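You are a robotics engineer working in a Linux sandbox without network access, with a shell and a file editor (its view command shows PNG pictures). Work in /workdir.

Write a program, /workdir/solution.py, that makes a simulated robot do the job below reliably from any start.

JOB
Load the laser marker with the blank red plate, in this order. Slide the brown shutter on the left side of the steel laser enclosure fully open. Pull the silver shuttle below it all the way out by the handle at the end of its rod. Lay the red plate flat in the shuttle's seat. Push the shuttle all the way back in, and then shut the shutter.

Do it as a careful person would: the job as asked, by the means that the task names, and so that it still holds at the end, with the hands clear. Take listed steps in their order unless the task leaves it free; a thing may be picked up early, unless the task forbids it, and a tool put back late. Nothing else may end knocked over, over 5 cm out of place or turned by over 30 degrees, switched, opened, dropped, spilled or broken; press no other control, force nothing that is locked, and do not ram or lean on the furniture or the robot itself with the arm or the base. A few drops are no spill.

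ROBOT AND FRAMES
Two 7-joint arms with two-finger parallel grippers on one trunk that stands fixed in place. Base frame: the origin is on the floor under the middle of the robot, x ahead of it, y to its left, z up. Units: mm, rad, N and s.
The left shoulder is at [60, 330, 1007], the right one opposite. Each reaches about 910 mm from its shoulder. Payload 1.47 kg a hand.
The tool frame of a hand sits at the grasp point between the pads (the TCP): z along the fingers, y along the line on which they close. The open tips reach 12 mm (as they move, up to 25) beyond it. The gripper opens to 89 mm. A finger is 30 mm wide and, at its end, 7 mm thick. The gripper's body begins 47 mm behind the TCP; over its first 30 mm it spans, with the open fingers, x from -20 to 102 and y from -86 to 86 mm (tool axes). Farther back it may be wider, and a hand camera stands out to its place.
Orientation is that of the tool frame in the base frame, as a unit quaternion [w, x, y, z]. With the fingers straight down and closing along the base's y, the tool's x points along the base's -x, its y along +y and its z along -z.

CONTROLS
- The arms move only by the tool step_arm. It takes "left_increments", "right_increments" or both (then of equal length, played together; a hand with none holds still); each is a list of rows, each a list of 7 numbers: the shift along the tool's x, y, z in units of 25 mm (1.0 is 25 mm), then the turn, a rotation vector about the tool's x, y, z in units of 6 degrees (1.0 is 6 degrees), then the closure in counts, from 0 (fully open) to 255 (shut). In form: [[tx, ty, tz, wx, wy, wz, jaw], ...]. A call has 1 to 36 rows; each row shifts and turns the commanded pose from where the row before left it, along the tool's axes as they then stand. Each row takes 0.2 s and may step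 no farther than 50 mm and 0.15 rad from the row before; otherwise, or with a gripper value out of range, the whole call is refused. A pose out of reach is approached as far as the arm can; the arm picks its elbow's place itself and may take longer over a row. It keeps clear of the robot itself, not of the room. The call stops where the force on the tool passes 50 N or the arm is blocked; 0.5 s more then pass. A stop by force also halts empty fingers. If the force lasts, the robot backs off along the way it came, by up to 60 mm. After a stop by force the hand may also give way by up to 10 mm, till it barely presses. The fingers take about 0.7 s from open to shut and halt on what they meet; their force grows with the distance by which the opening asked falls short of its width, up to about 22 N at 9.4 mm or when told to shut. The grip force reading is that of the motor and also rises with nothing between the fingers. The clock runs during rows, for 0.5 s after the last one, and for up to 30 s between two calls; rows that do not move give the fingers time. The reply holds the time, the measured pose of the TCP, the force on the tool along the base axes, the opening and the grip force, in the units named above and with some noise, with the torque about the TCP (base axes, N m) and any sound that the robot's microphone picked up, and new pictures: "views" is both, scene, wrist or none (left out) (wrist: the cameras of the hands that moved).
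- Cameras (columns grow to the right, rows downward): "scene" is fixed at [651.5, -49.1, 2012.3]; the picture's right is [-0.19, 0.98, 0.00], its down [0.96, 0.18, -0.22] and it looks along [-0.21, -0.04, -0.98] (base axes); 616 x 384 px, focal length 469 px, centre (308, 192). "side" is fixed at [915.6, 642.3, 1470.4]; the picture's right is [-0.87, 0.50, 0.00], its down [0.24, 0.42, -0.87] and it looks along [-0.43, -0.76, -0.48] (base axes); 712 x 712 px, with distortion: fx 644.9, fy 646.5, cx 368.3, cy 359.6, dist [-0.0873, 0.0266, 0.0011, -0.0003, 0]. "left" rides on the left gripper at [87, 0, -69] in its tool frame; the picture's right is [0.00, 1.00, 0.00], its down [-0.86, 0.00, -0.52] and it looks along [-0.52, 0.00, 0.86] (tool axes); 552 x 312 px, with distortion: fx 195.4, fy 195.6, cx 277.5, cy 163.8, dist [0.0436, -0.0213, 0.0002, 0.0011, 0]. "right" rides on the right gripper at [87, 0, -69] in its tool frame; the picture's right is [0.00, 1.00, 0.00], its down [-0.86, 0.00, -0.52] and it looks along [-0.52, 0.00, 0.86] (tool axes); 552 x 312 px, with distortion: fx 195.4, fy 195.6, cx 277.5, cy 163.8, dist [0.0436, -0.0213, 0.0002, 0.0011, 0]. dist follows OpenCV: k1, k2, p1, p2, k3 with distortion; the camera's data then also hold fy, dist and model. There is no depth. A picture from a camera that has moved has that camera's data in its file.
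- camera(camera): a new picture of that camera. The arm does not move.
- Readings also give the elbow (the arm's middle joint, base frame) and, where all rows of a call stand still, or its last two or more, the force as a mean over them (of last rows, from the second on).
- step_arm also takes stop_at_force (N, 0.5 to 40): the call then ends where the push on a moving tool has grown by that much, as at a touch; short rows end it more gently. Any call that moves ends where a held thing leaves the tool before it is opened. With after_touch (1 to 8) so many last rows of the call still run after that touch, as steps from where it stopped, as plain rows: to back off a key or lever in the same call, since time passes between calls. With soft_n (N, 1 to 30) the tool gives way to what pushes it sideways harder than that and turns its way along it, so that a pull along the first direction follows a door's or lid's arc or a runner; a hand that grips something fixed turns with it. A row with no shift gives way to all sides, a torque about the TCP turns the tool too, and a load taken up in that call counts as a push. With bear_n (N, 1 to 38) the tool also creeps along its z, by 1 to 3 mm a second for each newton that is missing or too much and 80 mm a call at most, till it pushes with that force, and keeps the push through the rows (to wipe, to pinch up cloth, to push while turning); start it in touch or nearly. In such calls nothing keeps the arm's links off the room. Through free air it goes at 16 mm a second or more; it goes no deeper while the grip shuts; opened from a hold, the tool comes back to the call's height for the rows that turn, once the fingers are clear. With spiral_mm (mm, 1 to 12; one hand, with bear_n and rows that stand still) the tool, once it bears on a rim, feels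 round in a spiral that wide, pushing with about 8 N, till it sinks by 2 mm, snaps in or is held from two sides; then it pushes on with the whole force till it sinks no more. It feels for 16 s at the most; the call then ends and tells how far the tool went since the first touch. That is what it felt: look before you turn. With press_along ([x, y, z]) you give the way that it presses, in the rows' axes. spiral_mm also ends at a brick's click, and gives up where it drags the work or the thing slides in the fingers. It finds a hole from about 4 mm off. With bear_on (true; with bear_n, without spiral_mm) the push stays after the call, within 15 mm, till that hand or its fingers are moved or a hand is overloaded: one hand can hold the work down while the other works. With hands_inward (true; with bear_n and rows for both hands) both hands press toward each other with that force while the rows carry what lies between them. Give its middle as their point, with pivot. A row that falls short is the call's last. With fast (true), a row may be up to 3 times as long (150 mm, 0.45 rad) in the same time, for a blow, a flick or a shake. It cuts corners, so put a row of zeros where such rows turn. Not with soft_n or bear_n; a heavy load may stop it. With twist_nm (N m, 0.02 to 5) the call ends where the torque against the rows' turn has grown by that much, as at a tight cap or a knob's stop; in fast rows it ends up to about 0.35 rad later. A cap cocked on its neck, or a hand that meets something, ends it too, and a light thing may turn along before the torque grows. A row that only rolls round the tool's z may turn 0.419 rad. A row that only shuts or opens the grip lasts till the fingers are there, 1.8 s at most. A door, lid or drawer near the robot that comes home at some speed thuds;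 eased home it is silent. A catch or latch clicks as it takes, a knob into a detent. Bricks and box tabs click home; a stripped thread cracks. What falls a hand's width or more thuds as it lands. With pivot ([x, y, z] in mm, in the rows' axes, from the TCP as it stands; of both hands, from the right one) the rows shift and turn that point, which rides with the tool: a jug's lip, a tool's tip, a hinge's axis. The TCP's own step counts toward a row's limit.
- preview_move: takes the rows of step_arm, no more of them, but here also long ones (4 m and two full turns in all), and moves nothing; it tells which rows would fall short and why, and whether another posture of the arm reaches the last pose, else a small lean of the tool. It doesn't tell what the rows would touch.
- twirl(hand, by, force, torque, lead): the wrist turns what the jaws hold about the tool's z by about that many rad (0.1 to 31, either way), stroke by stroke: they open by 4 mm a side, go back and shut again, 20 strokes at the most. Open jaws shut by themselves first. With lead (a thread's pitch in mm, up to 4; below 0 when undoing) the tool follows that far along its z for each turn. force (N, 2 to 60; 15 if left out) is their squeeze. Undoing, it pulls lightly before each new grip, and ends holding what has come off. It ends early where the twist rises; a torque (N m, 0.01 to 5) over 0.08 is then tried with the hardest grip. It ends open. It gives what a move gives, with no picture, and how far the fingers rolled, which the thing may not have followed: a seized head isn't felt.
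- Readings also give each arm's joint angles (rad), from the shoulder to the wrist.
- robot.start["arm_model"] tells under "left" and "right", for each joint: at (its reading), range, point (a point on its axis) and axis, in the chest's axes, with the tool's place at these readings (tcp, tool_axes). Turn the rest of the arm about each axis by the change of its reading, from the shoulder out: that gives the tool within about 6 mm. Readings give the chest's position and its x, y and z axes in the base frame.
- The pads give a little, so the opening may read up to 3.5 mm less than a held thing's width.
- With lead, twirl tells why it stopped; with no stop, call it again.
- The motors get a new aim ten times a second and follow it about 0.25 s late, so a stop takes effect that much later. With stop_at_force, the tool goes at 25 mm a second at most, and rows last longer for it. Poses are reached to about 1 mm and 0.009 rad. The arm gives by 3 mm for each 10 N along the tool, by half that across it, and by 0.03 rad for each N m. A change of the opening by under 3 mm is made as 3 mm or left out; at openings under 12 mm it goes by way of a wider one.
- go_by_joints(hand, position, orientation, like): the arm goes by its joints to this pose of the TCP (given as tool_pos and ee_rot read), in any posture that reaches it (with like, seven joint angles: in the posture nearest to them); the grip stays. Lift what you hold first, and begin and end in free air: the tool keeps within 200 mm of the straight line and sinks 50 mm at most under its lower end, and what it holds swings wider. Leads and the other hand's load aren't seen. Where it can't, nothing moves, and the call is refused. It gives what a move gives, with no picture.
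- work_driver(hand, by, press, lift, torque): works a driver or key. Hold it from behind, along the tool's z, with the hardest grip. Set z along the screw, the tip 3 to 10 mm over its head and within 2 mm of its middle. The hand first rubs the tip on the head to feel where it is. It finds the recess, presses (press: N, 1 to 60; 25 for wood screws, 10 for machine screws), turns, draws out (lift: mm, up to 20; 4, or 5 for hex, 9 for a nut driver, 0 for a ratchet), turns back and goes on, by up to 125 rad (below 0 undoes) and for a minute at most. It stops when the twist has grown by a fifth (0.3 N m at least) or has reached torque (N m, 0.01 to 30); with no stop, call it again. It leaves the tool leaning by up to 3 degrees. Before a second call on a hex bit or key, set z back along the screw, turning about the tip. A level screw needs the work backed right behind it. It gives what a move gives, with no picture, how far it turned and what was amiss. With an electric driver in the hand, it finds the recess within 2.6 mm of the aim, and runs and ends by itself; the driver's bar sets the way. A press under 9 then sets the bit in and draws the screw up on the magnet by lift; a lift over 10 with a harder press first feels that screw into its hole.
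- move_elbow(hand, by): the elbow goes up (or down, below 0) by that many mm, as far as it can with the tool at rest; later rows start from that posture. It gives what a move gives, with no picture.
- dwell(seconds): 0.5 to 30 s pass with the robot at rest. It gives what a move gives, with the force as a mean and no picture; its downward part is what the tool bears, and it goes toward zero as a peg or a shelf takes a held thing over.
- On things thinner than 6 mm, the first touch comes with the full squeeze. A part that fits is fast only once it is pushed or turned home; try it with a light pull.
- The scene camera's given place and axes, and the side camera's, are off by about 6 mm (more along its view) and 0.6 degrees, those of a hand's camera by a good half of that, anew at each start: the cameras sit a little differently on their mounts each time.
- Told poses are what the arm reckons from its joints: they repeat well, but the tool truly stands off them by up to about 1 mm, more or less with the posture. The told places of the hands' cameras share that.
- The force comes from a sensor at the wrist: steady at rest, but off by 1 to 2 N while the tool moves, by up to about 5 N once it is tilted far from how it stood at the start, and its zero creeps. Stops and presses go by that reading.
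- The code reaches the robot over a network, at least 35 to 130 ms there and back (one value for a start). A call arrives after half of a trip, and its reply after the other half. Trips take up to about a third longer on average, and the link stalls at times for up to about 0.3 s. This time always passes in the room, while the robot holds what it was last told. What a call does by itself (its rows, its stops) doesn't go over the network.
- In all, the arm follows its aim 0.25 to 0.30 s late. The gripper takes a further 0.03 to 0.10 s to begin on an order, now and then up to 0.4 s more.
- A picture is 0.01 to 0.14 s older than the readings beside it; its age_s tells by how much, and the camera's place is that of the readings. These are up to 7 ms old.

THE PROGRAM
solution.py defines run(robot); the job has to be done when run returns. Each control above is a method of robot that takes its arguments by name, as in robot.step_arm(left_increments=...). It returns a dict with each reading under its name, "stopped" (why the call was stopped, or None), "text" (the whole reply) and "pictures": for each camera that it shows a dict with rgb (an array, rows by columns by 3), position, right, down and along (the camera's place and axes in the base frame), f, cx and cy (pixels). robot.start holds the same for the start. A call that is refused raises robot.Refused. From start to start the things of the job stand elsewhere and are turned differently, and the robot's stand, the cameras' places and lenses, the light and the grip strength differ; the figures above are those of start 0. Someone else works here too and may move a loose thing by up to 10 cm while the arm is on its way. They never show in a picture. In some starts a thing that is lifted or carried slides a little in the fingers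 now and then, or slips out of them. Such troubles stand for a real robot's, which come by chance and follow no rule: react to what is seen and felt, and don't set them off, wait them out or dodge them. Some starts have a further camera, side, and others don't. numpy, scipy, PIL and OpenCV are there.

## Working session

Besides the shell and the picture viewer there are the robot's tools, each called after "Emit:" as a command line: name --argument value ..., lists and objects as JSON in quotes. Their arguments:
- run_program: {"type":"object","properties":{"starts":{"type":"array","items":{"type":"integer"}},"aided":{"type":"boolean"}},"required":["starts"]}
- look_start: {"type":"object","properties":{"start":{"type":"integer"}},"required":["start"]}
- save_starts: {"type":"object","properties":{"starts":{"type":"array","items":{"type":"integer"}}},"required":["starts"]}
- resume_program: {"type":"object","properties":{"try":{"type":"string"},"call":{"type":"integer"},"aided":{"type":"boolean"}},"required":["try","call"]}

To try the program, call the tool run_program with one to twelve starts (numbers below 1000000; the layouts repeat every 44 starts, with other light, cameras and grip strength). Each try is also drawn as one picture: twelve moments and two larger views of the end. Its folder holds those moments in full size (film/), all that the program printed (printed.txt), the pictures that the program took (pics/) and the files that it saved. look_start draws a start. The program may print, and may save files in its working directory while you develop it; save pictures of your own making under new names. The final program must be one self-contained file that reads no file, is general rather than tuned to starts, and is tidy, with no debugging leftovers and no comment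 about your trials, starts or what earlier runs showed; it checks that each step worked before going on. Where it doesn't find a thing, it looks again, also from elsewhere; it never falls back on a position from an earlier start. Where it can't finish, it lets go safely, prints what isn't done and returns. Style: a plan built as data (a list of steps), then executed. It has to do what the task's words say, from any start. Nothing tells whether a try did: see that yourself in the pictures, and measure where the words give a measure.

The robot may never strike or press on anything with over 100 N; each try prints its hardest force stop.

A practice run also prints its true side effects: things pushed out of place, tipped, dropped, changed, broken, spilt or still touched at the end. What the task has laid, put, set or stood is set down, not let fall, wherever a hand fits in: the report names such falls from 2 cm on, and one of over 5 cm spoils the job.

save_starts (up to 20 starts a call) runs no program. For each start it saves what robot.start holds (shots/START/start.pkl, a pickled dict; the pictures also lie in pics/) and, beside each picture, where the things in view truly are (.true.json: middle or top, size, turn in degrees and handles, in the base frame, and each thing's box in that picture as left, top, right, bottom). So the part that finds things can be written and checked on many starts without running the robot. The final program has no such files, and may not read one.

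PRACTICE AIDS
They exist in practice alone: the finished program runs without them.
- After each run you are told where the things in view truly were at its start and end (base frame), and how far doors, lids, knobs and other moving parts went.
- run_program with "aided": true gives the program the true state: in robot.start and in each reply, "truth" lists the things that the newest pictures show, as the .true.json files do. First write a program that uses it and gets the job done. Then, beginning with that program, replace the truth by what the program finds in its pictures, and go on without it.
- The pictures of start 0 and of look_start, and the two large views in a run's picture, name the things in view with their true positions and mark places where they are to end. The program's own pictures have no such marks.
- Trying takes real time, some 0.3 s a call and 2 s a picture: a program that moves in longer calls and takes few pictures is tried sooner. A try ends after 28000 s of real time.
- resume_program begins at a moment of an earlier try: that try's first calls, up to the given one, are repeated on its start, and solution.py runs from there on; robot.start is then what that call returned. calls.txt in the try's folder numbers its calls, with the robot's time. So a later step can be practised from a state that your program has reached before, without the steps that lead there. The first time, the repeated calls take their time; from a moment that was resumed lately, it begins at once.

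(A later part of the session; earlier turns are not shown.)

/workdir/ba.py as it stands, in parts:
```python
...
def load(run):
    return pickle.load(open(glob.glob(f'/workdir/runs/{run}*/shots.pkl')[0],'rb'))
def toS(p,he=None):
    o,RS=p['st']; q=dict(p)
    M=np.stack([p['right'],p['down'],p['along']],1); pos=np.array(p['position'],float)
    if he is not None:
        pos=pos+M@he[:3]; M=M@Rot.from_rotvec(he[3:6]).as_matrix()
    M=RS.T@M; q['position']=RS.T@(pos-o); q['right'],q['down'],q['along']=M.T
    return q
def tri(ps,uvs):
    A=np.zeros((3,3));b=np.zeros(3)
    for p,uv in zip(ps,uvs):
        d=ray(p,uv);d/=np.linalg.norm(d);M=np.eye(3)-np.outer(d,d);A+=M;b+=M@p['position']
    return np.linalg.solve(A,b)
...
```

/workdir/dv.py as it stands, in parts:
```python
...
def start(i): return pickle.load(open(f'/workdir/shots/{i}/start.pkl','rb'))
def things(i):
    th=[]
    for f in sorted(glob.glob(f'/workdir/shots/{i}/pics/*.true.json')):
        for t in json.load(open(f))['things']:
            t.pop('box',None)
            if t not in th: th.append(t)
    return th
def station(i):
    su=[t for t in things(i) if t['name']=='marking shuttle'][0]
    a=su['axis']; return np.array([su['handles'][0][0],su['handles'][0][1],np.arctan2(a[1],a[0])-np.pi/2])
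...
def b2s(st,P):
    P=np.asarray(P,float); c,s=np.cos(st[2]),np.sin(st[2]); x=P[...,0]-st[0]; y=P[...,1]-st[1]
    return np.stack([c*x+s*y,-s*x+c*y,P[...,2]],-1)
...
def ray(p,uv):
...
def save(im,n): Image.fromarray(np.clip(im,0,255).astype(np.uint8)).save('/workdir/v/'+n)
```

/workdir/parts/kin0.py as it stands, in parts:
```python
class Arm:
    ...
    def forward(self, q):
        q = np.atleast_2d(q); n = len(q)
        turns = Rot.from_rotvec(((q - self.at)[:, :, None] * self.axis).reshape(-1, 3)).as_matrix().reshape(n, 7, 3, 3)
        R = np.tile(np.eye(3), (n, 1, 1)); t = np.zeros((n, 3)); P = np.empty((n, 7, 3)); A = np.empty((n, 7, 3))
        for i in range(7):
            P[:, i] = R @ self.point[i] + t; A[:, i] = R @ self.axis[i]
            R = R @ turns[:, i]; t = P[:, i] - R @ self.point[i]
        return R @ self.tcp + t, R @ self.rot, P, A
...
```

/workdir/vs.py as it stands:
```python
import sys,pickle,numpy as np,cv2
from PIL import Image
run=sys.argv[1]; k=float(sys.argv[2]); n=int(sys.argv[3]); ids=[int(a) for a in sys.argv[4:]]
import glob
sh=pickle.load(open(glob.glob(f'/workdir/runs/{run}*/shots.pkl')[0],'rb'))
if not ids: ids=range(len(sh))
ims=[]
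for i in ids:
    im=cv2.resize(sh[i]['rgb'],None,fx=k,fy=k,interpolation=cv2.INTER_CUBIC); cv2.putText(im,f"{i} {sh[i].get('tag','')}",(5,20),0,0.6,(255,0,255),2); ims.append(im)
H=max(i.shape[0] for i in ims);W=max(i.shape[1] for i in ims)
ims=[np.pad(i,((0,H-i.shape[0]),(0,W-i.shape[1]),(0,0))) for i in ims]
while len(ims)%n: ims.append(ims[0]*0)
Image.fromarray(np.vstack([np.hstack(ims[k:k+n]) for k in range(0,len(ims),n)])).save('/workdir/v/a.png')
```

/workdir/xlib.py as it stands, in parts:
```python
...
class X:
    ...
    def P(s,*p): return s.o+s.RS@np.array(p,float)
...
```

View /workdir/v/a.png

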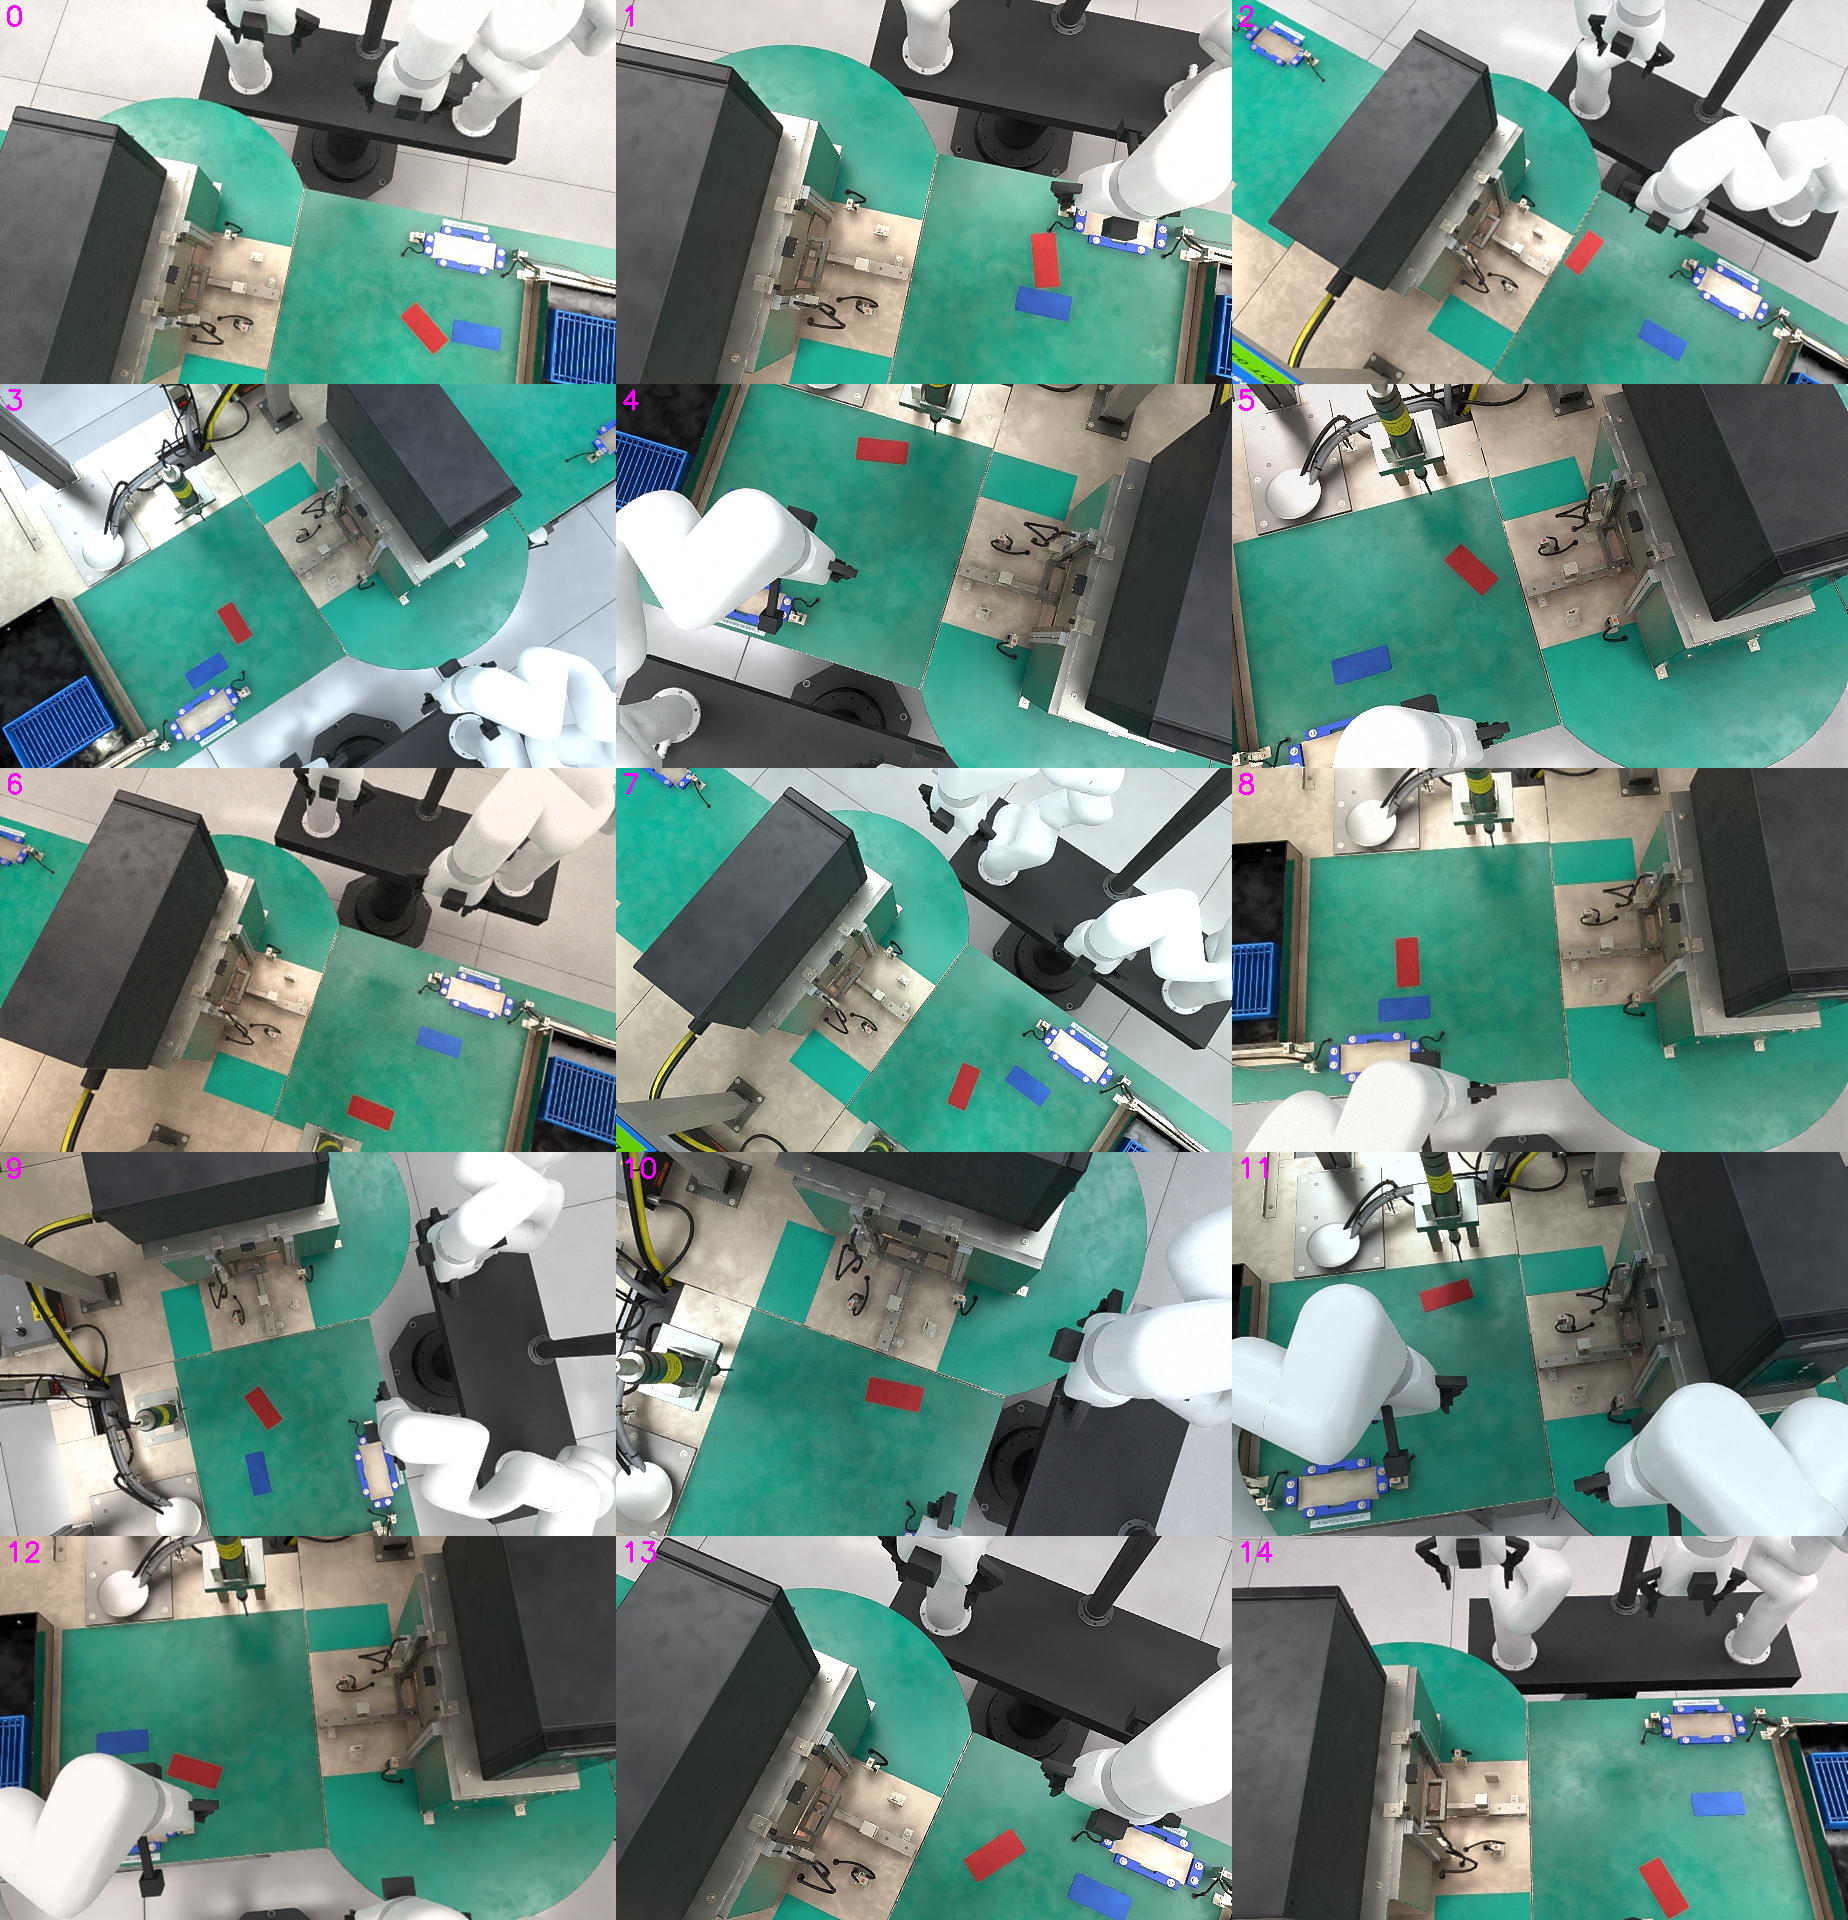

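```bash
cd /workdir && python3 - <<'E'
from ba import *
np.set_printoptions(precision=2,suppress=True)
for r in ('004','006','007'):
    for i,p in enumerate(load(r)):
        q=toS(p); print(r,i,p['cam'],p['tag'],q['position'].round(),q['along'])
E
python3 vs.py 004 1 3
```

```text
004 0 scene  [ 212.  190. 2203.] [-0.27 -0.16 -0.95]
004 1 right  [ -80.  187. 1269.] [ 0.   -0.51 -0.86]
004 2 right  [  -1.  146. 1219.] [ 0.   -0.51 -0.86]
004 3 right  [  -1.  107. 1128.] [ 0.   -0.51 -0.86]
004 4 right  [ -51.  106. 1109.] [ 0.   -0.51 -0.86]
004 5 right  [  50.  106. 1109.] [ 0.   -0.51 -0.86]
004 6 right  [  -1.  150. 1057.] [ 0.   -0.87 -0.49]
004 7 right  [  -1.  110. 1067.] [ 0.   -0.97 -0.24]
004 8 right  [-100.  147. 1148.] [ 0.01 -0.52 -0.85]
004 9 right  [ -97.  121. 1122.] [ 0.4  -0.72 -0.56]
004 10 right  [ -68.  110. 1049.] [ 0.24 -0.97  0.01]
004 11 side  [ 222.  673. 1319.] [-0.49 -0.83 -0.26]
004 12 right  [ -48.   80. 1039.] [ 0.24 -0.97  0.  ]
004 13 side  [ 222.  673. 1319.] [-0.49 -0.83 -0.26]
004 14 scene  [ 212.  190. 2203.] [-0.27 -0.16 -0.95]
006 0 right  [ -11.   50. 1025.] [ 0.32 -0.95 -0.  ]
006 1 right  [ -11.   50. 1026.] [ 0.32 -0.95 -0.  ]
006 2 side  [ 222.  673. 1319.] [-0.49 -0.83 -0.26]
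006 3 right  [ -11.   50. 1074.] [ 0.32 -0.95 -0.  ]
006 4 side  [ 222.  673. 1319.] [-0.49 -0.83 -0.26]
006 5 right  [ -12.   50. 1125.] [ 0.33 -0.95  0.  ]
006 6 right  [ -60.   89. 1123.] [ 0.33 -0.94  0.  ]
006 7 side  [ 222.  673. 1319.] [-0.49 -0.83 -0.26]
006 8 right  [   0.  116. 1084.] [-0.   -0.72 -0.69]
006 9 right  [  -1.  104. 1028.] [ 0.   -0.73 -0.69]
006 10 side  [ 222.  673. 1319.] [-0.49 -0.83 -0.26]
006 11 right  [  -0.  254. 1028.] [ 0.   -0.72 -0.69]
006 12 right  [  -2.  265. 1097.] [ 0.   -0.72 -0.69]
006 13 side  [ 222.  673. 1319.] [-0.49 -0.83 -0.26]
006 14 scene  [ 212.  190. 2203.] [-0.27 -0.16 -0.95]
006 15 right  [   0.  147. 1149.] [ 0.   -0.52 -0.86]
006 16 right  [  -1.   97. 1088.] [ 0.   -0.52 -0.86]
006 17 right  [  -0.   88. 1059.] [ 0.   -0.52 -0.86]
006 18 side  [ 222.  673. 1319.] [-0.49 -0.83 -0.26]
006 19 right  [ -51.  107. 1089.] [ 0.   -0.52 -0.86]
006 20 right  [ -81.  101. 1109.] [ 0.36 -0.37 -0.86]
006 21 right  [  62.  101. 1109.] [-0.37 -0.36 -0.86]
006 22 right  [  -1.  130. 1038.] [ 0.01 -0.87 -0.49]
007 0 right  [ -96.  133. 1070.] [ 0.17  0.17 -0.97]
007 1 side  [ 222.  673. 1319.] [-0.49 -0.83 -0.26]
007 2 right  [-136.  162. 1040.] [ 0.17  0.17 -0.97]
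007 3 side  [ 222.  673. 1319.] [-0.49 -0.83 -0.26]
007 4 right  [-197.  149. 1067.] [ 0.51 -0.06 -0.86]
007 5 right  [-197.  150.  998.] [ 0.51 -0.06 -0.86]
007 6 right  [-197.  150.  991.] [ 0.51 -0.06 -0.86]
007 7 right  [-197.  150.  992.] [ 0.51 -0.06 -0.86]
007 8 side  [ 222.  673. 1319.] [-0.49 -0.83 -0.26]
007 9 right  [-198.  150. 1011.] [ 0.51 -0.06 -0.86]
007 10 side  [ 222.  673. 1319.] [-0.49 -0.83 -0.26]
007 11 right  [ -70.  116. 1068.] [-0.   -0.51 -0.86]
007 12 right  [   0.   80. 1067.] [ 0.   -0.52 -0.85]
007 13 right  [   0.   77. 1054.] [-0.   -0.51 -0.86]
007 14 side  [ 222.  673. 1319.] [-0.49 -0.83 -0.26]
007 15 right  [   0.   77. 1049.] [-0.   -0.51 -0.86]
007 16 right  [   0.   77. 1049.] [-0.   -0.51 -0.86]
007 17 right  [  -1.   87. 1069.] [ 0.   -0.51 -0.86]
007 18 side  [ 222.  673. 1319.] [-0.49 -0.83 -0.26]
007 19 right  [  -1.  147. 1148.] [-0.   -0.51 -0.86]
```

View /workdir/v/a.png

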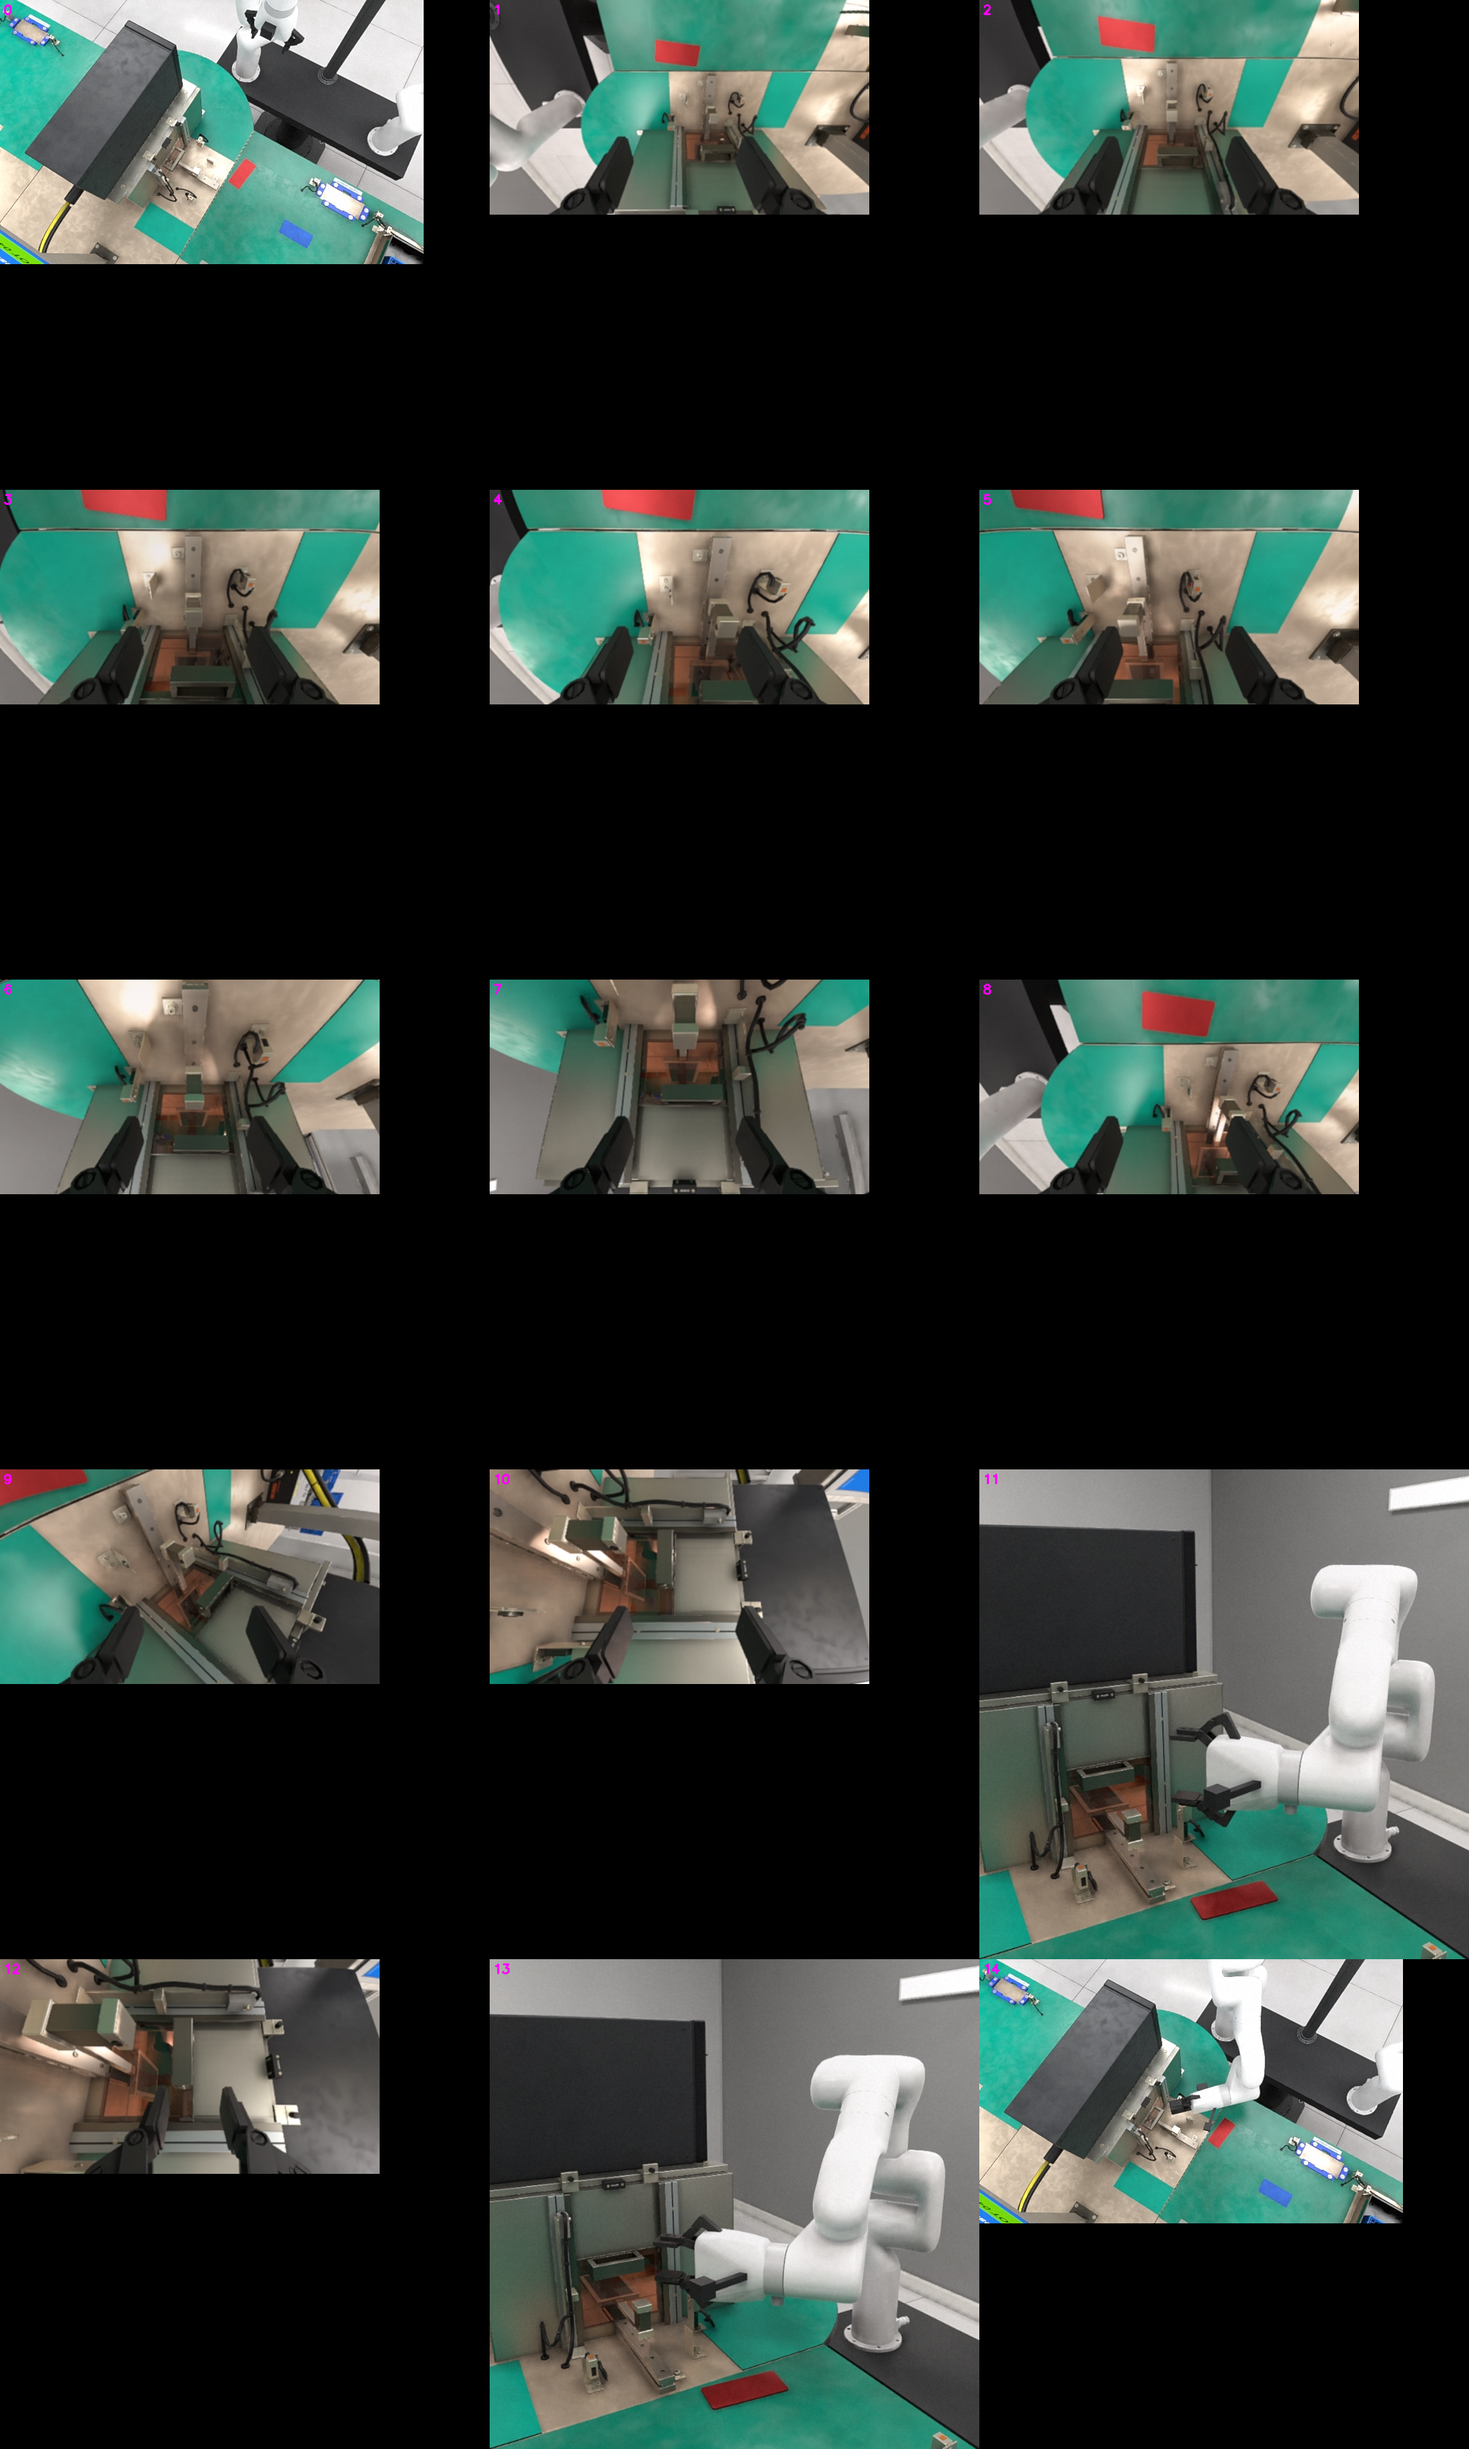

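```bash
cd /workdir && python3 vs.py 008 1.7 2 1 2 4 5 6 7 && python3 - <<'E'
from ba import *
np.set_printoptions(precision=2,suppress=True)
for i,p in enumerate(load('008')):
    q=toS(p); print(i,p['cam'],q['position'].round(),q['along'])
E
python3 - <<'E'
from dv import *
seen=set()
for i in range(44):
    st=station(i)
    for t in things(i):
        if t['name'] not in seen:
            seen.add(t['name']); print(i,t['name'],b2s(st,t.get('centre',t.get('top'))),t.get('size'),t.get('yaw'),t.get('foot_top_z'))
E
```

```text
0 left [-229.  489. 1268.] [ 0.46 -0.23 -0.86]
1 left [-100.  411. 1168.] [-0.    0.52 -0.85]
2 left [-200.  411. 1168.] [ 0.    0.52 -0.85]
3 left [ -58.  456. 1190.] [ 0.13  0.74 -0.66]
4 left [-112.  399. 1168.] [-0.52 -0.   -0.85]
5 left [  53.  347. 1245.] [ 0.77 -0.23 -0.6 ]
6 left [  53.  247. 1145.] [ 0.77 -0.23 -0.6 ]
7 left [  46.  262. 1108.] [ 0.78 -0.24 -0.58]
8 left [ 157.  262. 1078.] [ 0.38 -0.14 -0.91]
9 left [ 214.  241. 1053.] [ 0.38 -0.14 -0.91]
10 side [ 346. 1089. 1562.] [-0.39 -0.83 -0.4 ]
11 left [ 173.  246. 1041.] [ 0.39 -0.15 -0.91]
12 left [ 134.  250. 1041.] [ 0.39 -0.15 -0.91]
13 left [  95.  255. 1038.] [ 0.38 -0.14 -0.91]
14 side [ 346. 1089. 1562.] [-0.39 -0.83 -0.4 ]
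0 laser shutter [  3. -90. 999.] None None None
0 marking shuttle [   0. -143.  948.] None None None
0 blank plate [  7. 425. 901.] [110.0, 50.0, 3.0] 51.0 [900.0, 903.0]
1 electric screwdriver [ 264.  222. 1102.] [44.0, 44.0, 395.0] -90.0 [904.0, 1299.0]
```

View /workdir/v/a.png

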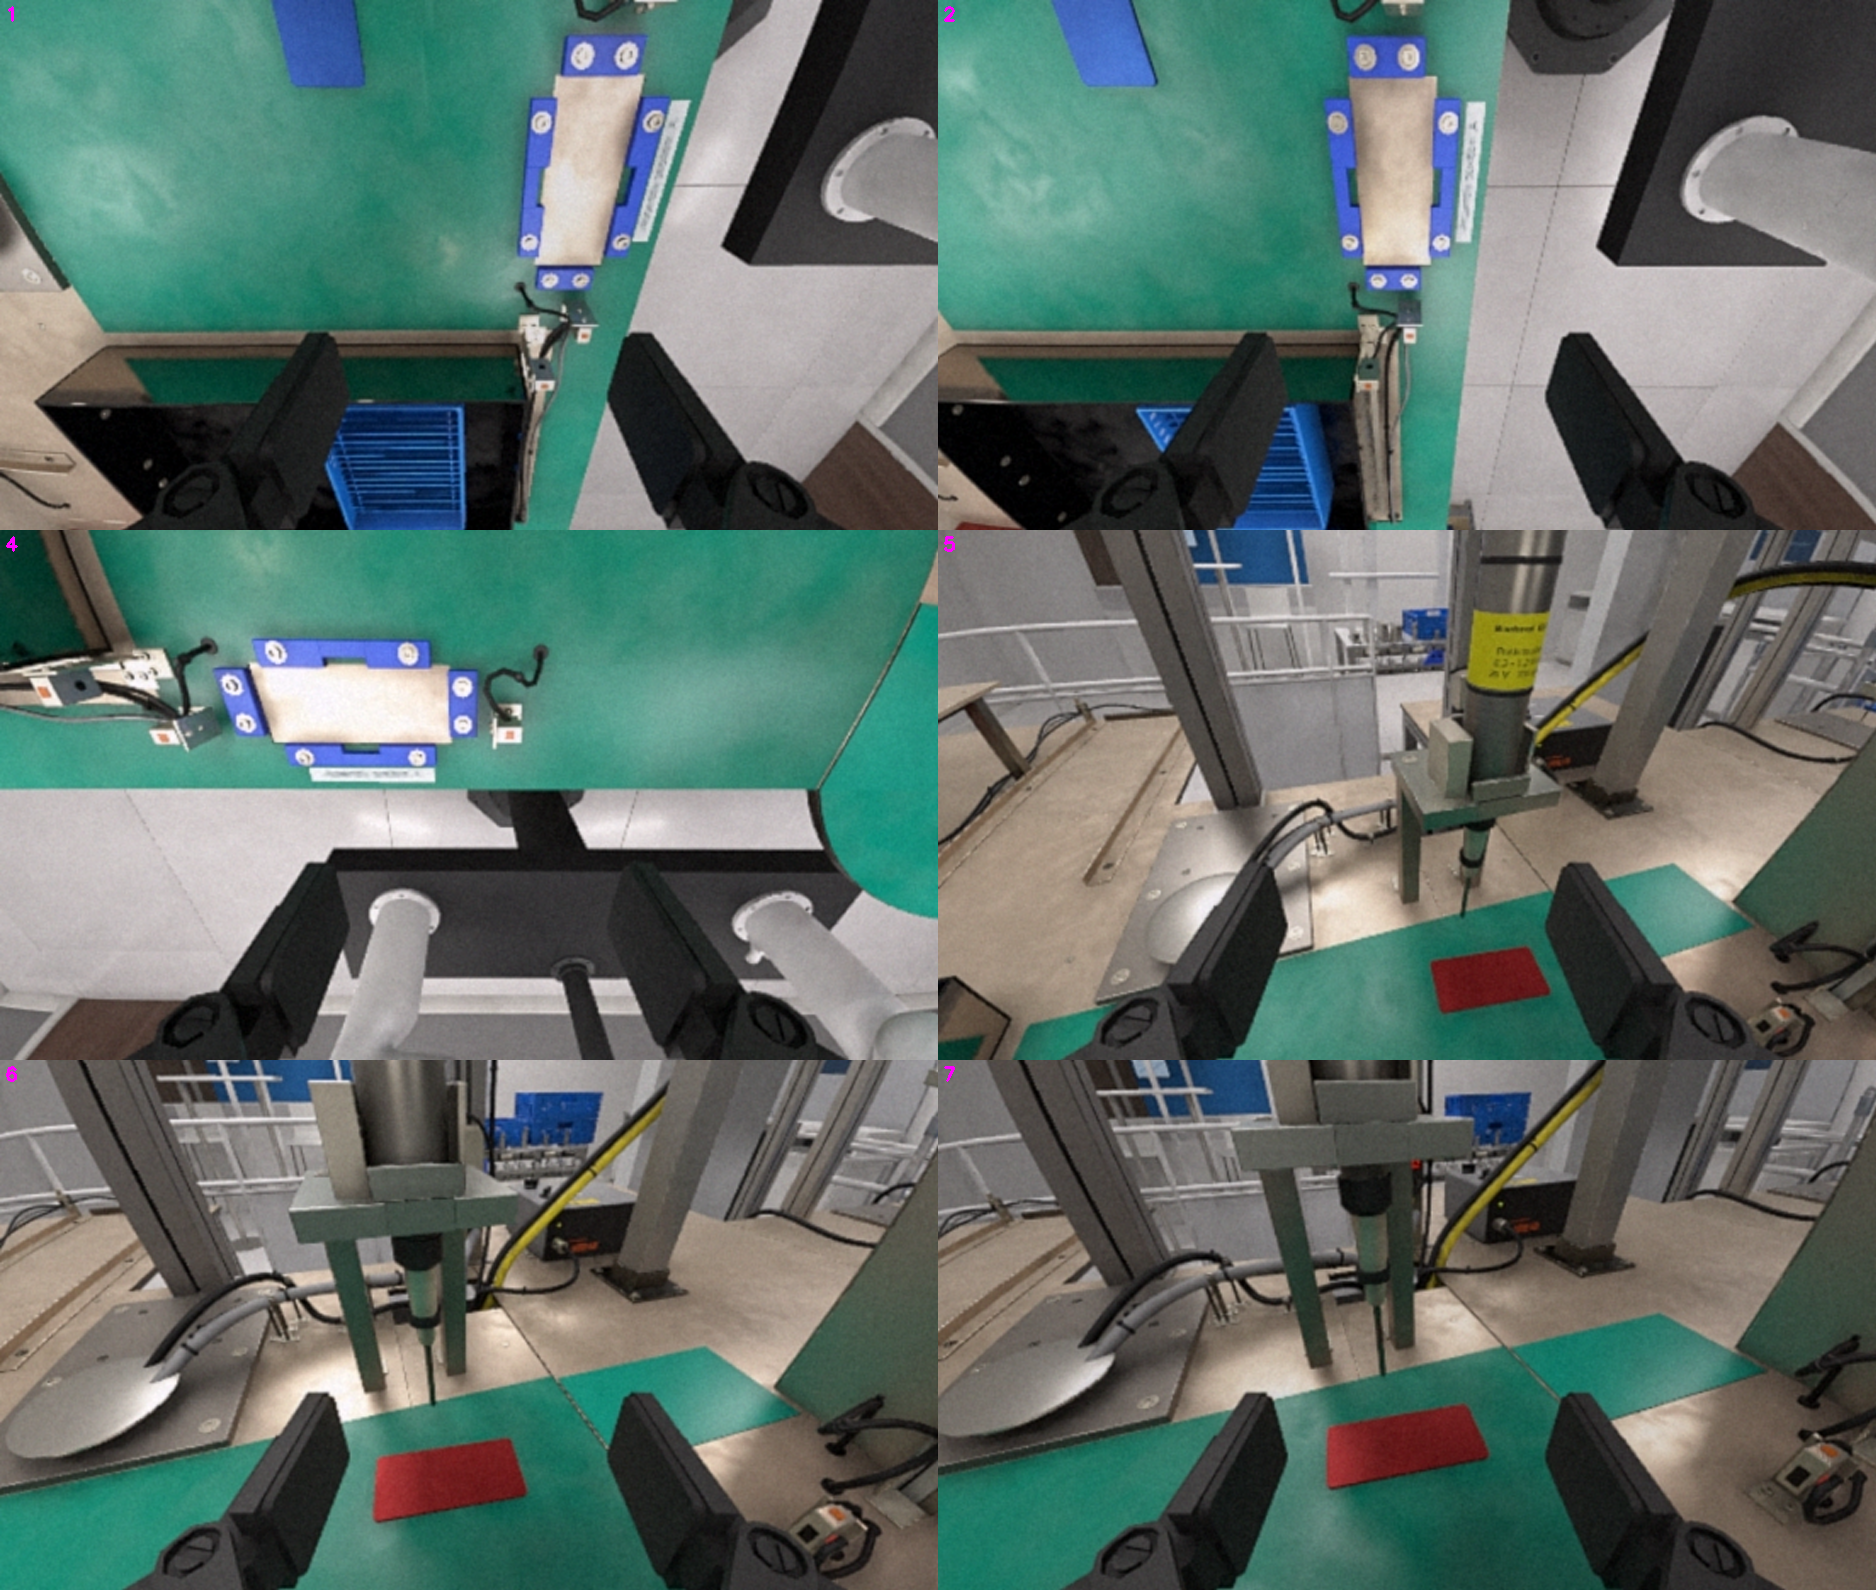

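```bash
cd /workdir && python3 - <<'E'
from ba import *
from xlib import *
exec(open('parts/kin0.py').read())
sh=load('008'); P=[toS(p) for p in sh]
off={1:(0,0),2:(938,0),4:(0,530),5:(938,530),6:(0,1060),7:(938,1060)}
def T(n,**k):
    ids=[int(a[1:]) for a in k]; print(n,tri([P[i] for i in ids],[(np.array(v)-off[i])/1.7 for i,v in zip(ids,k.values())]).round())
T('holder TL',s5=(1422,818),s6=(290,1212),s7=(1232,1131))
T('holder TR',s5=(1558,792),s6=(516,1196),s7=(1474,1119))
T('holder BL',s6=(296,1243),s7=(1240,1172))
T('block',s5=(1446,745),s6=(312,1081))
T('bit',s5=(1463,916),s6=(433,1405),s7=(1383,1375))
T('legL',s5=(1410,903),s6=(374,1392),s7=(1320,1367))
T('sens620',s1=(583,337),s2=(1410,337),s4=(165,737))
T('sens640',s1=(541,384),s2=(1368,384),s4=(45,692))
T('bolt',s1=(541,122),s2=(1337,122),s4=(408,653))
T('tray',s1=(463,408),s2=(1322,408))
T('rail',s1=(520,520),s2=(1385,520))
for z in (900,950): print([ (lambda d:P[4]['position']+d*(z-P[4]['position'][2])/d[2])(ray(P[4],(np.array(v)-off[4])/1.7)).round() for v in [(510,735),(540,650),(253,640),(478,672)]])
s=start(16); A=Arm(s,'left'); st=station(16)
p,R,Pj,Ax=A.forward([0.06,0.83,0.53,1.72,0.18,-0.89,-0.52]); print(b2s(st,Pj[0]),b2s(st,p),Ax[0])
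for h in ('left','right'):
    A=Arm(s,h); p,R,Pj,Ax=A.forward([0,0,0,np.pi/2,0,np.pi/2,0]); print(h,Pj[0],Ax[0],p,R,A.low,A.high,sep='\n')
E
```

```text
holder TL [ 232.  282. 1098.]
holder TR [ 232.  167. 1097.]
holder BL [ 236.  283. 1082.]
block [ 247.  261. 1145.]
bit [261. 220. 916.]
legL [302. 271. 907.]
sens620 [-199.  618.  933.]
sens640 [-160.  653.  958.]
bolt [-146.  442.  906.]
tray [-89. 770. 893.]
rail [-165.  933.  945.]
[array([-203.,  367.,  900.]), array([-140.,  350.,  900.]), array([-134.,  555.,  900.]), array([-154.,  395.,  900.])]
[array([-186.,  373.,  950.]), array([-135.,  359.,  950.]), array([-130.,  526.,  950.]), array([-147.,  395.,  950.])]
[[-600.73  520.89 1007.  ]
 [-600.73  520.89 1007.  ]
 [-384.86  507.84 1204.73]
 [-356.    479.58 1171.29]
 [-144.1   289.43  965.68]
 [-144.1   289.43  965.68]
 [ -36.39  291.93 1025.38]] [[ 105.62  245.53 1014.43]] [[ 0.    0.   -1.  ]
 [ 0.06  1.    0.  ]
 [-0.74  0.04 -0.67]
 [ 0.39  0.84 -0.37]
 [-0.44  0.53  0.73]
 [ 0.24  0.85 -0.47]
 [-0.95  0.31  0.07]]
left
[[  60.27  329.89 1007.  ]
 [  60.27  329.89 1007.  ]
 [  60.31  329.85 1300.03]
 [ 112.75  329.88 1299.98]
 [ 455.27  329.82 1377.52]
 [ 455.27  329.82 1377.52]
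 [ 531.25  329.85 1280.57]]
[[ 0.  0. -1.]
 [ 0.  1.  0.]
 [ 0. -0. -1.]
 [ 0.  1.  0.]
 [-1.  0. -0.]
 [ 0.  1. -0.]
 [-0.  0.  1.]]
[[ 531.3   329.82 1130.77]]
[[[ 1. -0.  0.]
  [-0. -1. -0.]
  [ 0.  0. -1.]]]
[-3.05 -2.02 -3.05 -0.05 -3.05 -1.66 -3.05]
[3.05 2.06 3.05 3.16 3.05 3.11 3.05]
right
[[  60.13 -330.11 1007.  ]
 [  60.13 -330.11 1007.  ]
 [  60.12 -330.07 1299.98]
 [ 112.62 -330.15 1299.97]
 [ 455.15 -330.18 1377.55]
 [ 455.15 -330.18 1377.55]
 [ 531.15 -330.19 1280.49]]
[[ 0.  0.  1.]
 [ 0.  1.  0.]
 [ 0. -0.  1.]
 [ 0.  1. -0.]
 [ 1. -0.  0.]
 [ 0.  1.  0.]
 [-0.  0. -1.]]
[[ 531.11 -330.22 1130.69]]
[[[ 1. -0. -0.]
  [-0. -1.  0.]
  [-0. -0. -1.]]]
[-3.05 -2.02 -3.05 -0.05 -3.05 -1.66 -3.05]
[3.05 2.06 3.05 3.16 3.05 3.11 3.05]
```

```bash
cd /workdir && ls runs/008*/film runs/008*/pics | head -50; python3 vs.py 008 1.3 2 10 14
```

```text
runs/008_start16/film:
00_0s.png
01_0s.png
02_7s.png
03_12s.png
04_18s.png
05_25s.png
06_38s.png
07_41s.png
08_43s.png
09_46s.png
10_47s.png
11_49s.png

runs/008_start16/pics:
000_left.json
000_left.png
000_right.json
000_right.png
000_scene.json
000_scene.png
000_side.json
000_side.png
001_scene.json
001_scene.png
004_left.json
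004_left.png
007_left.json
007_left.png
009_left.json
009_left.png
011_left.json
011_left.png
014_left.json
014_left.png
016_left.json
016_left.png
019_left.json
019_left.png
021_left.json
021_left.png
025_left.json
025_left.png
027_left.json
027_left.png
028_side.json
028_side.png
032_left.json
032_left.png
033_scene.json
```

View /workdir/v/a.png

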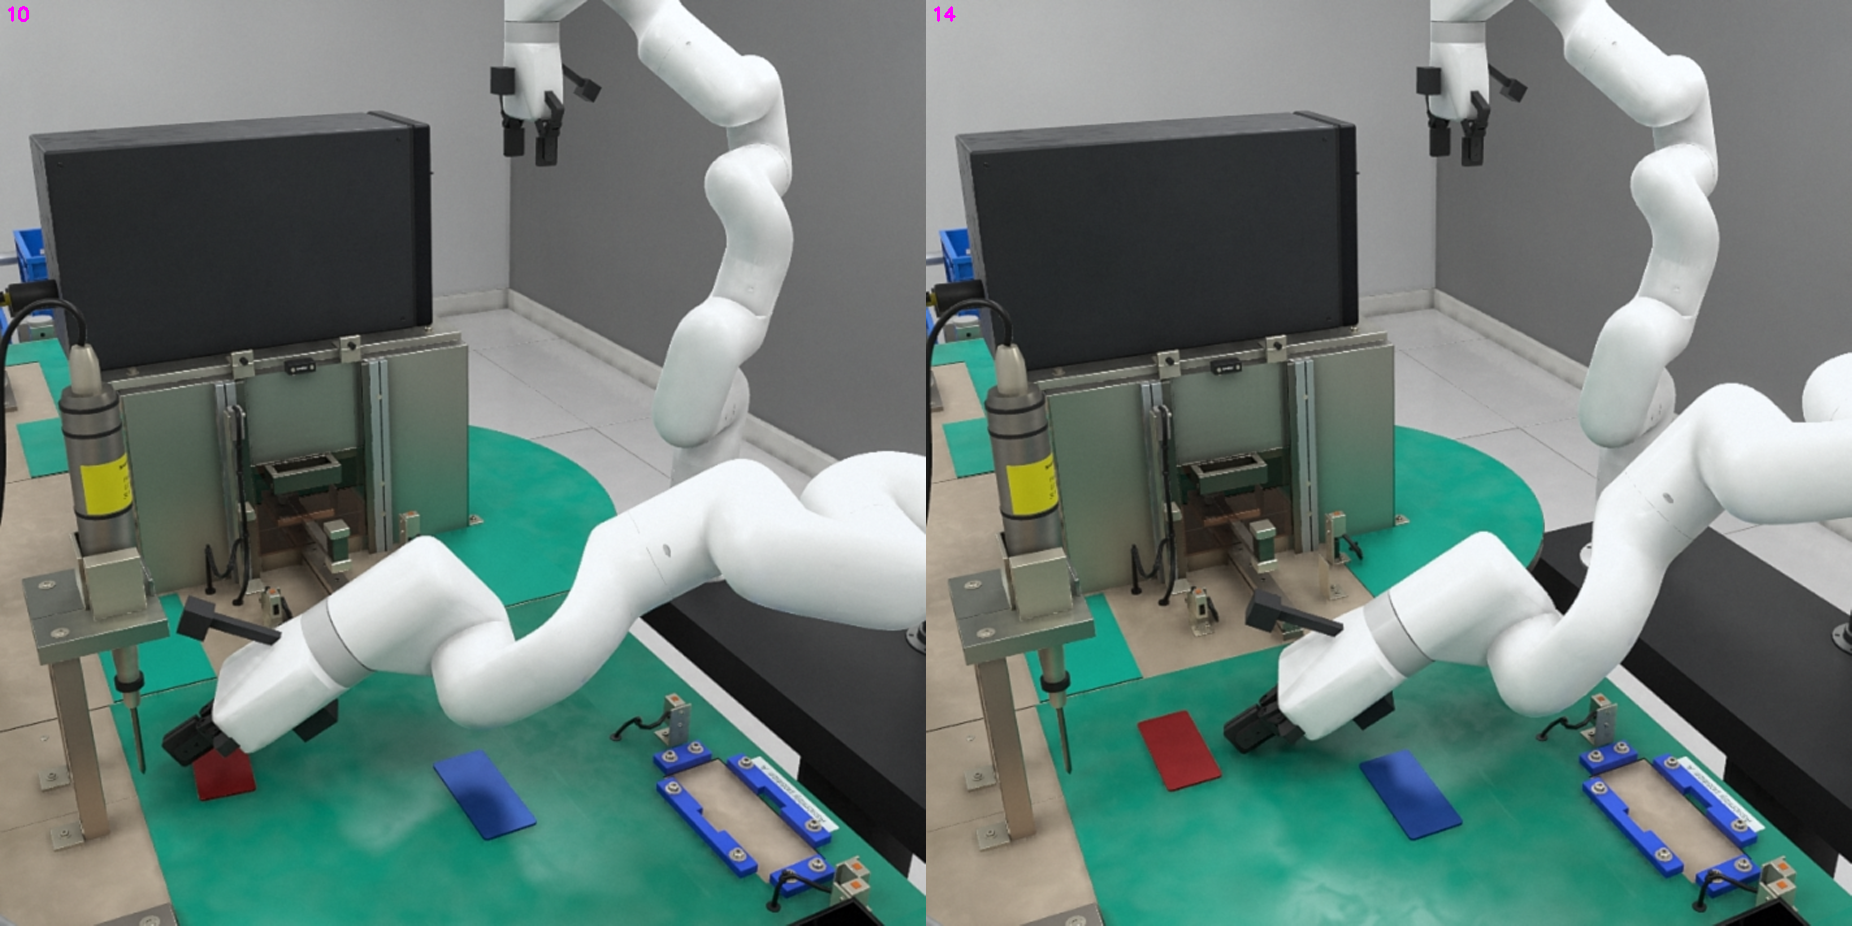

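```bash
cd /workdir && python3 - <<'E'
from ba import *
a=load('006');b=load('007');c=load('004')
ims=[a[6],a[8],a[16],b[13],b[17],b[19]]
ims=[cv2.resize(p['rgb'],None,fx=1.7,fy=1.7,interpolation=cv2.INTER_CUBIC) for p in ims]
save(np.vstack([np.hstack(ims[k:k+2]) for k in (0,2,4)]),'a.png')
S=set()
for i in range(44):
    s=start(i); S.add((tuple(np.round(s['chest position'])),tuple(t.get('now') for t in things(i) if 'now' in t)))
print(S)
E
grep -n -i "heard" runs/00*/printed.txt | cut -c1-60,200-500 | head
```

```text
{((np.float64(0.0), np.float64(-0.0), np.float64(1007.0)), (-0.0, 0.0))}
runs/006_start2/printed.txt:44:out 149 err [ 0.1  1.  -0.2] 0.24, -0.12] w 21.5 27.6 stop None ['heard: click']
runs/007_start2/printed.txt:16:out err [ 0.1 -8.8  0.3] 0.00as much as was asked; the commanded pose now lies on the row's line, as far along as the tool got ['heard: click', "stopped in row 16 (right hand): the force on the tool changed by as much as was asked; the commanded pose now lies on the row's line, as far along as the tool got"]
```

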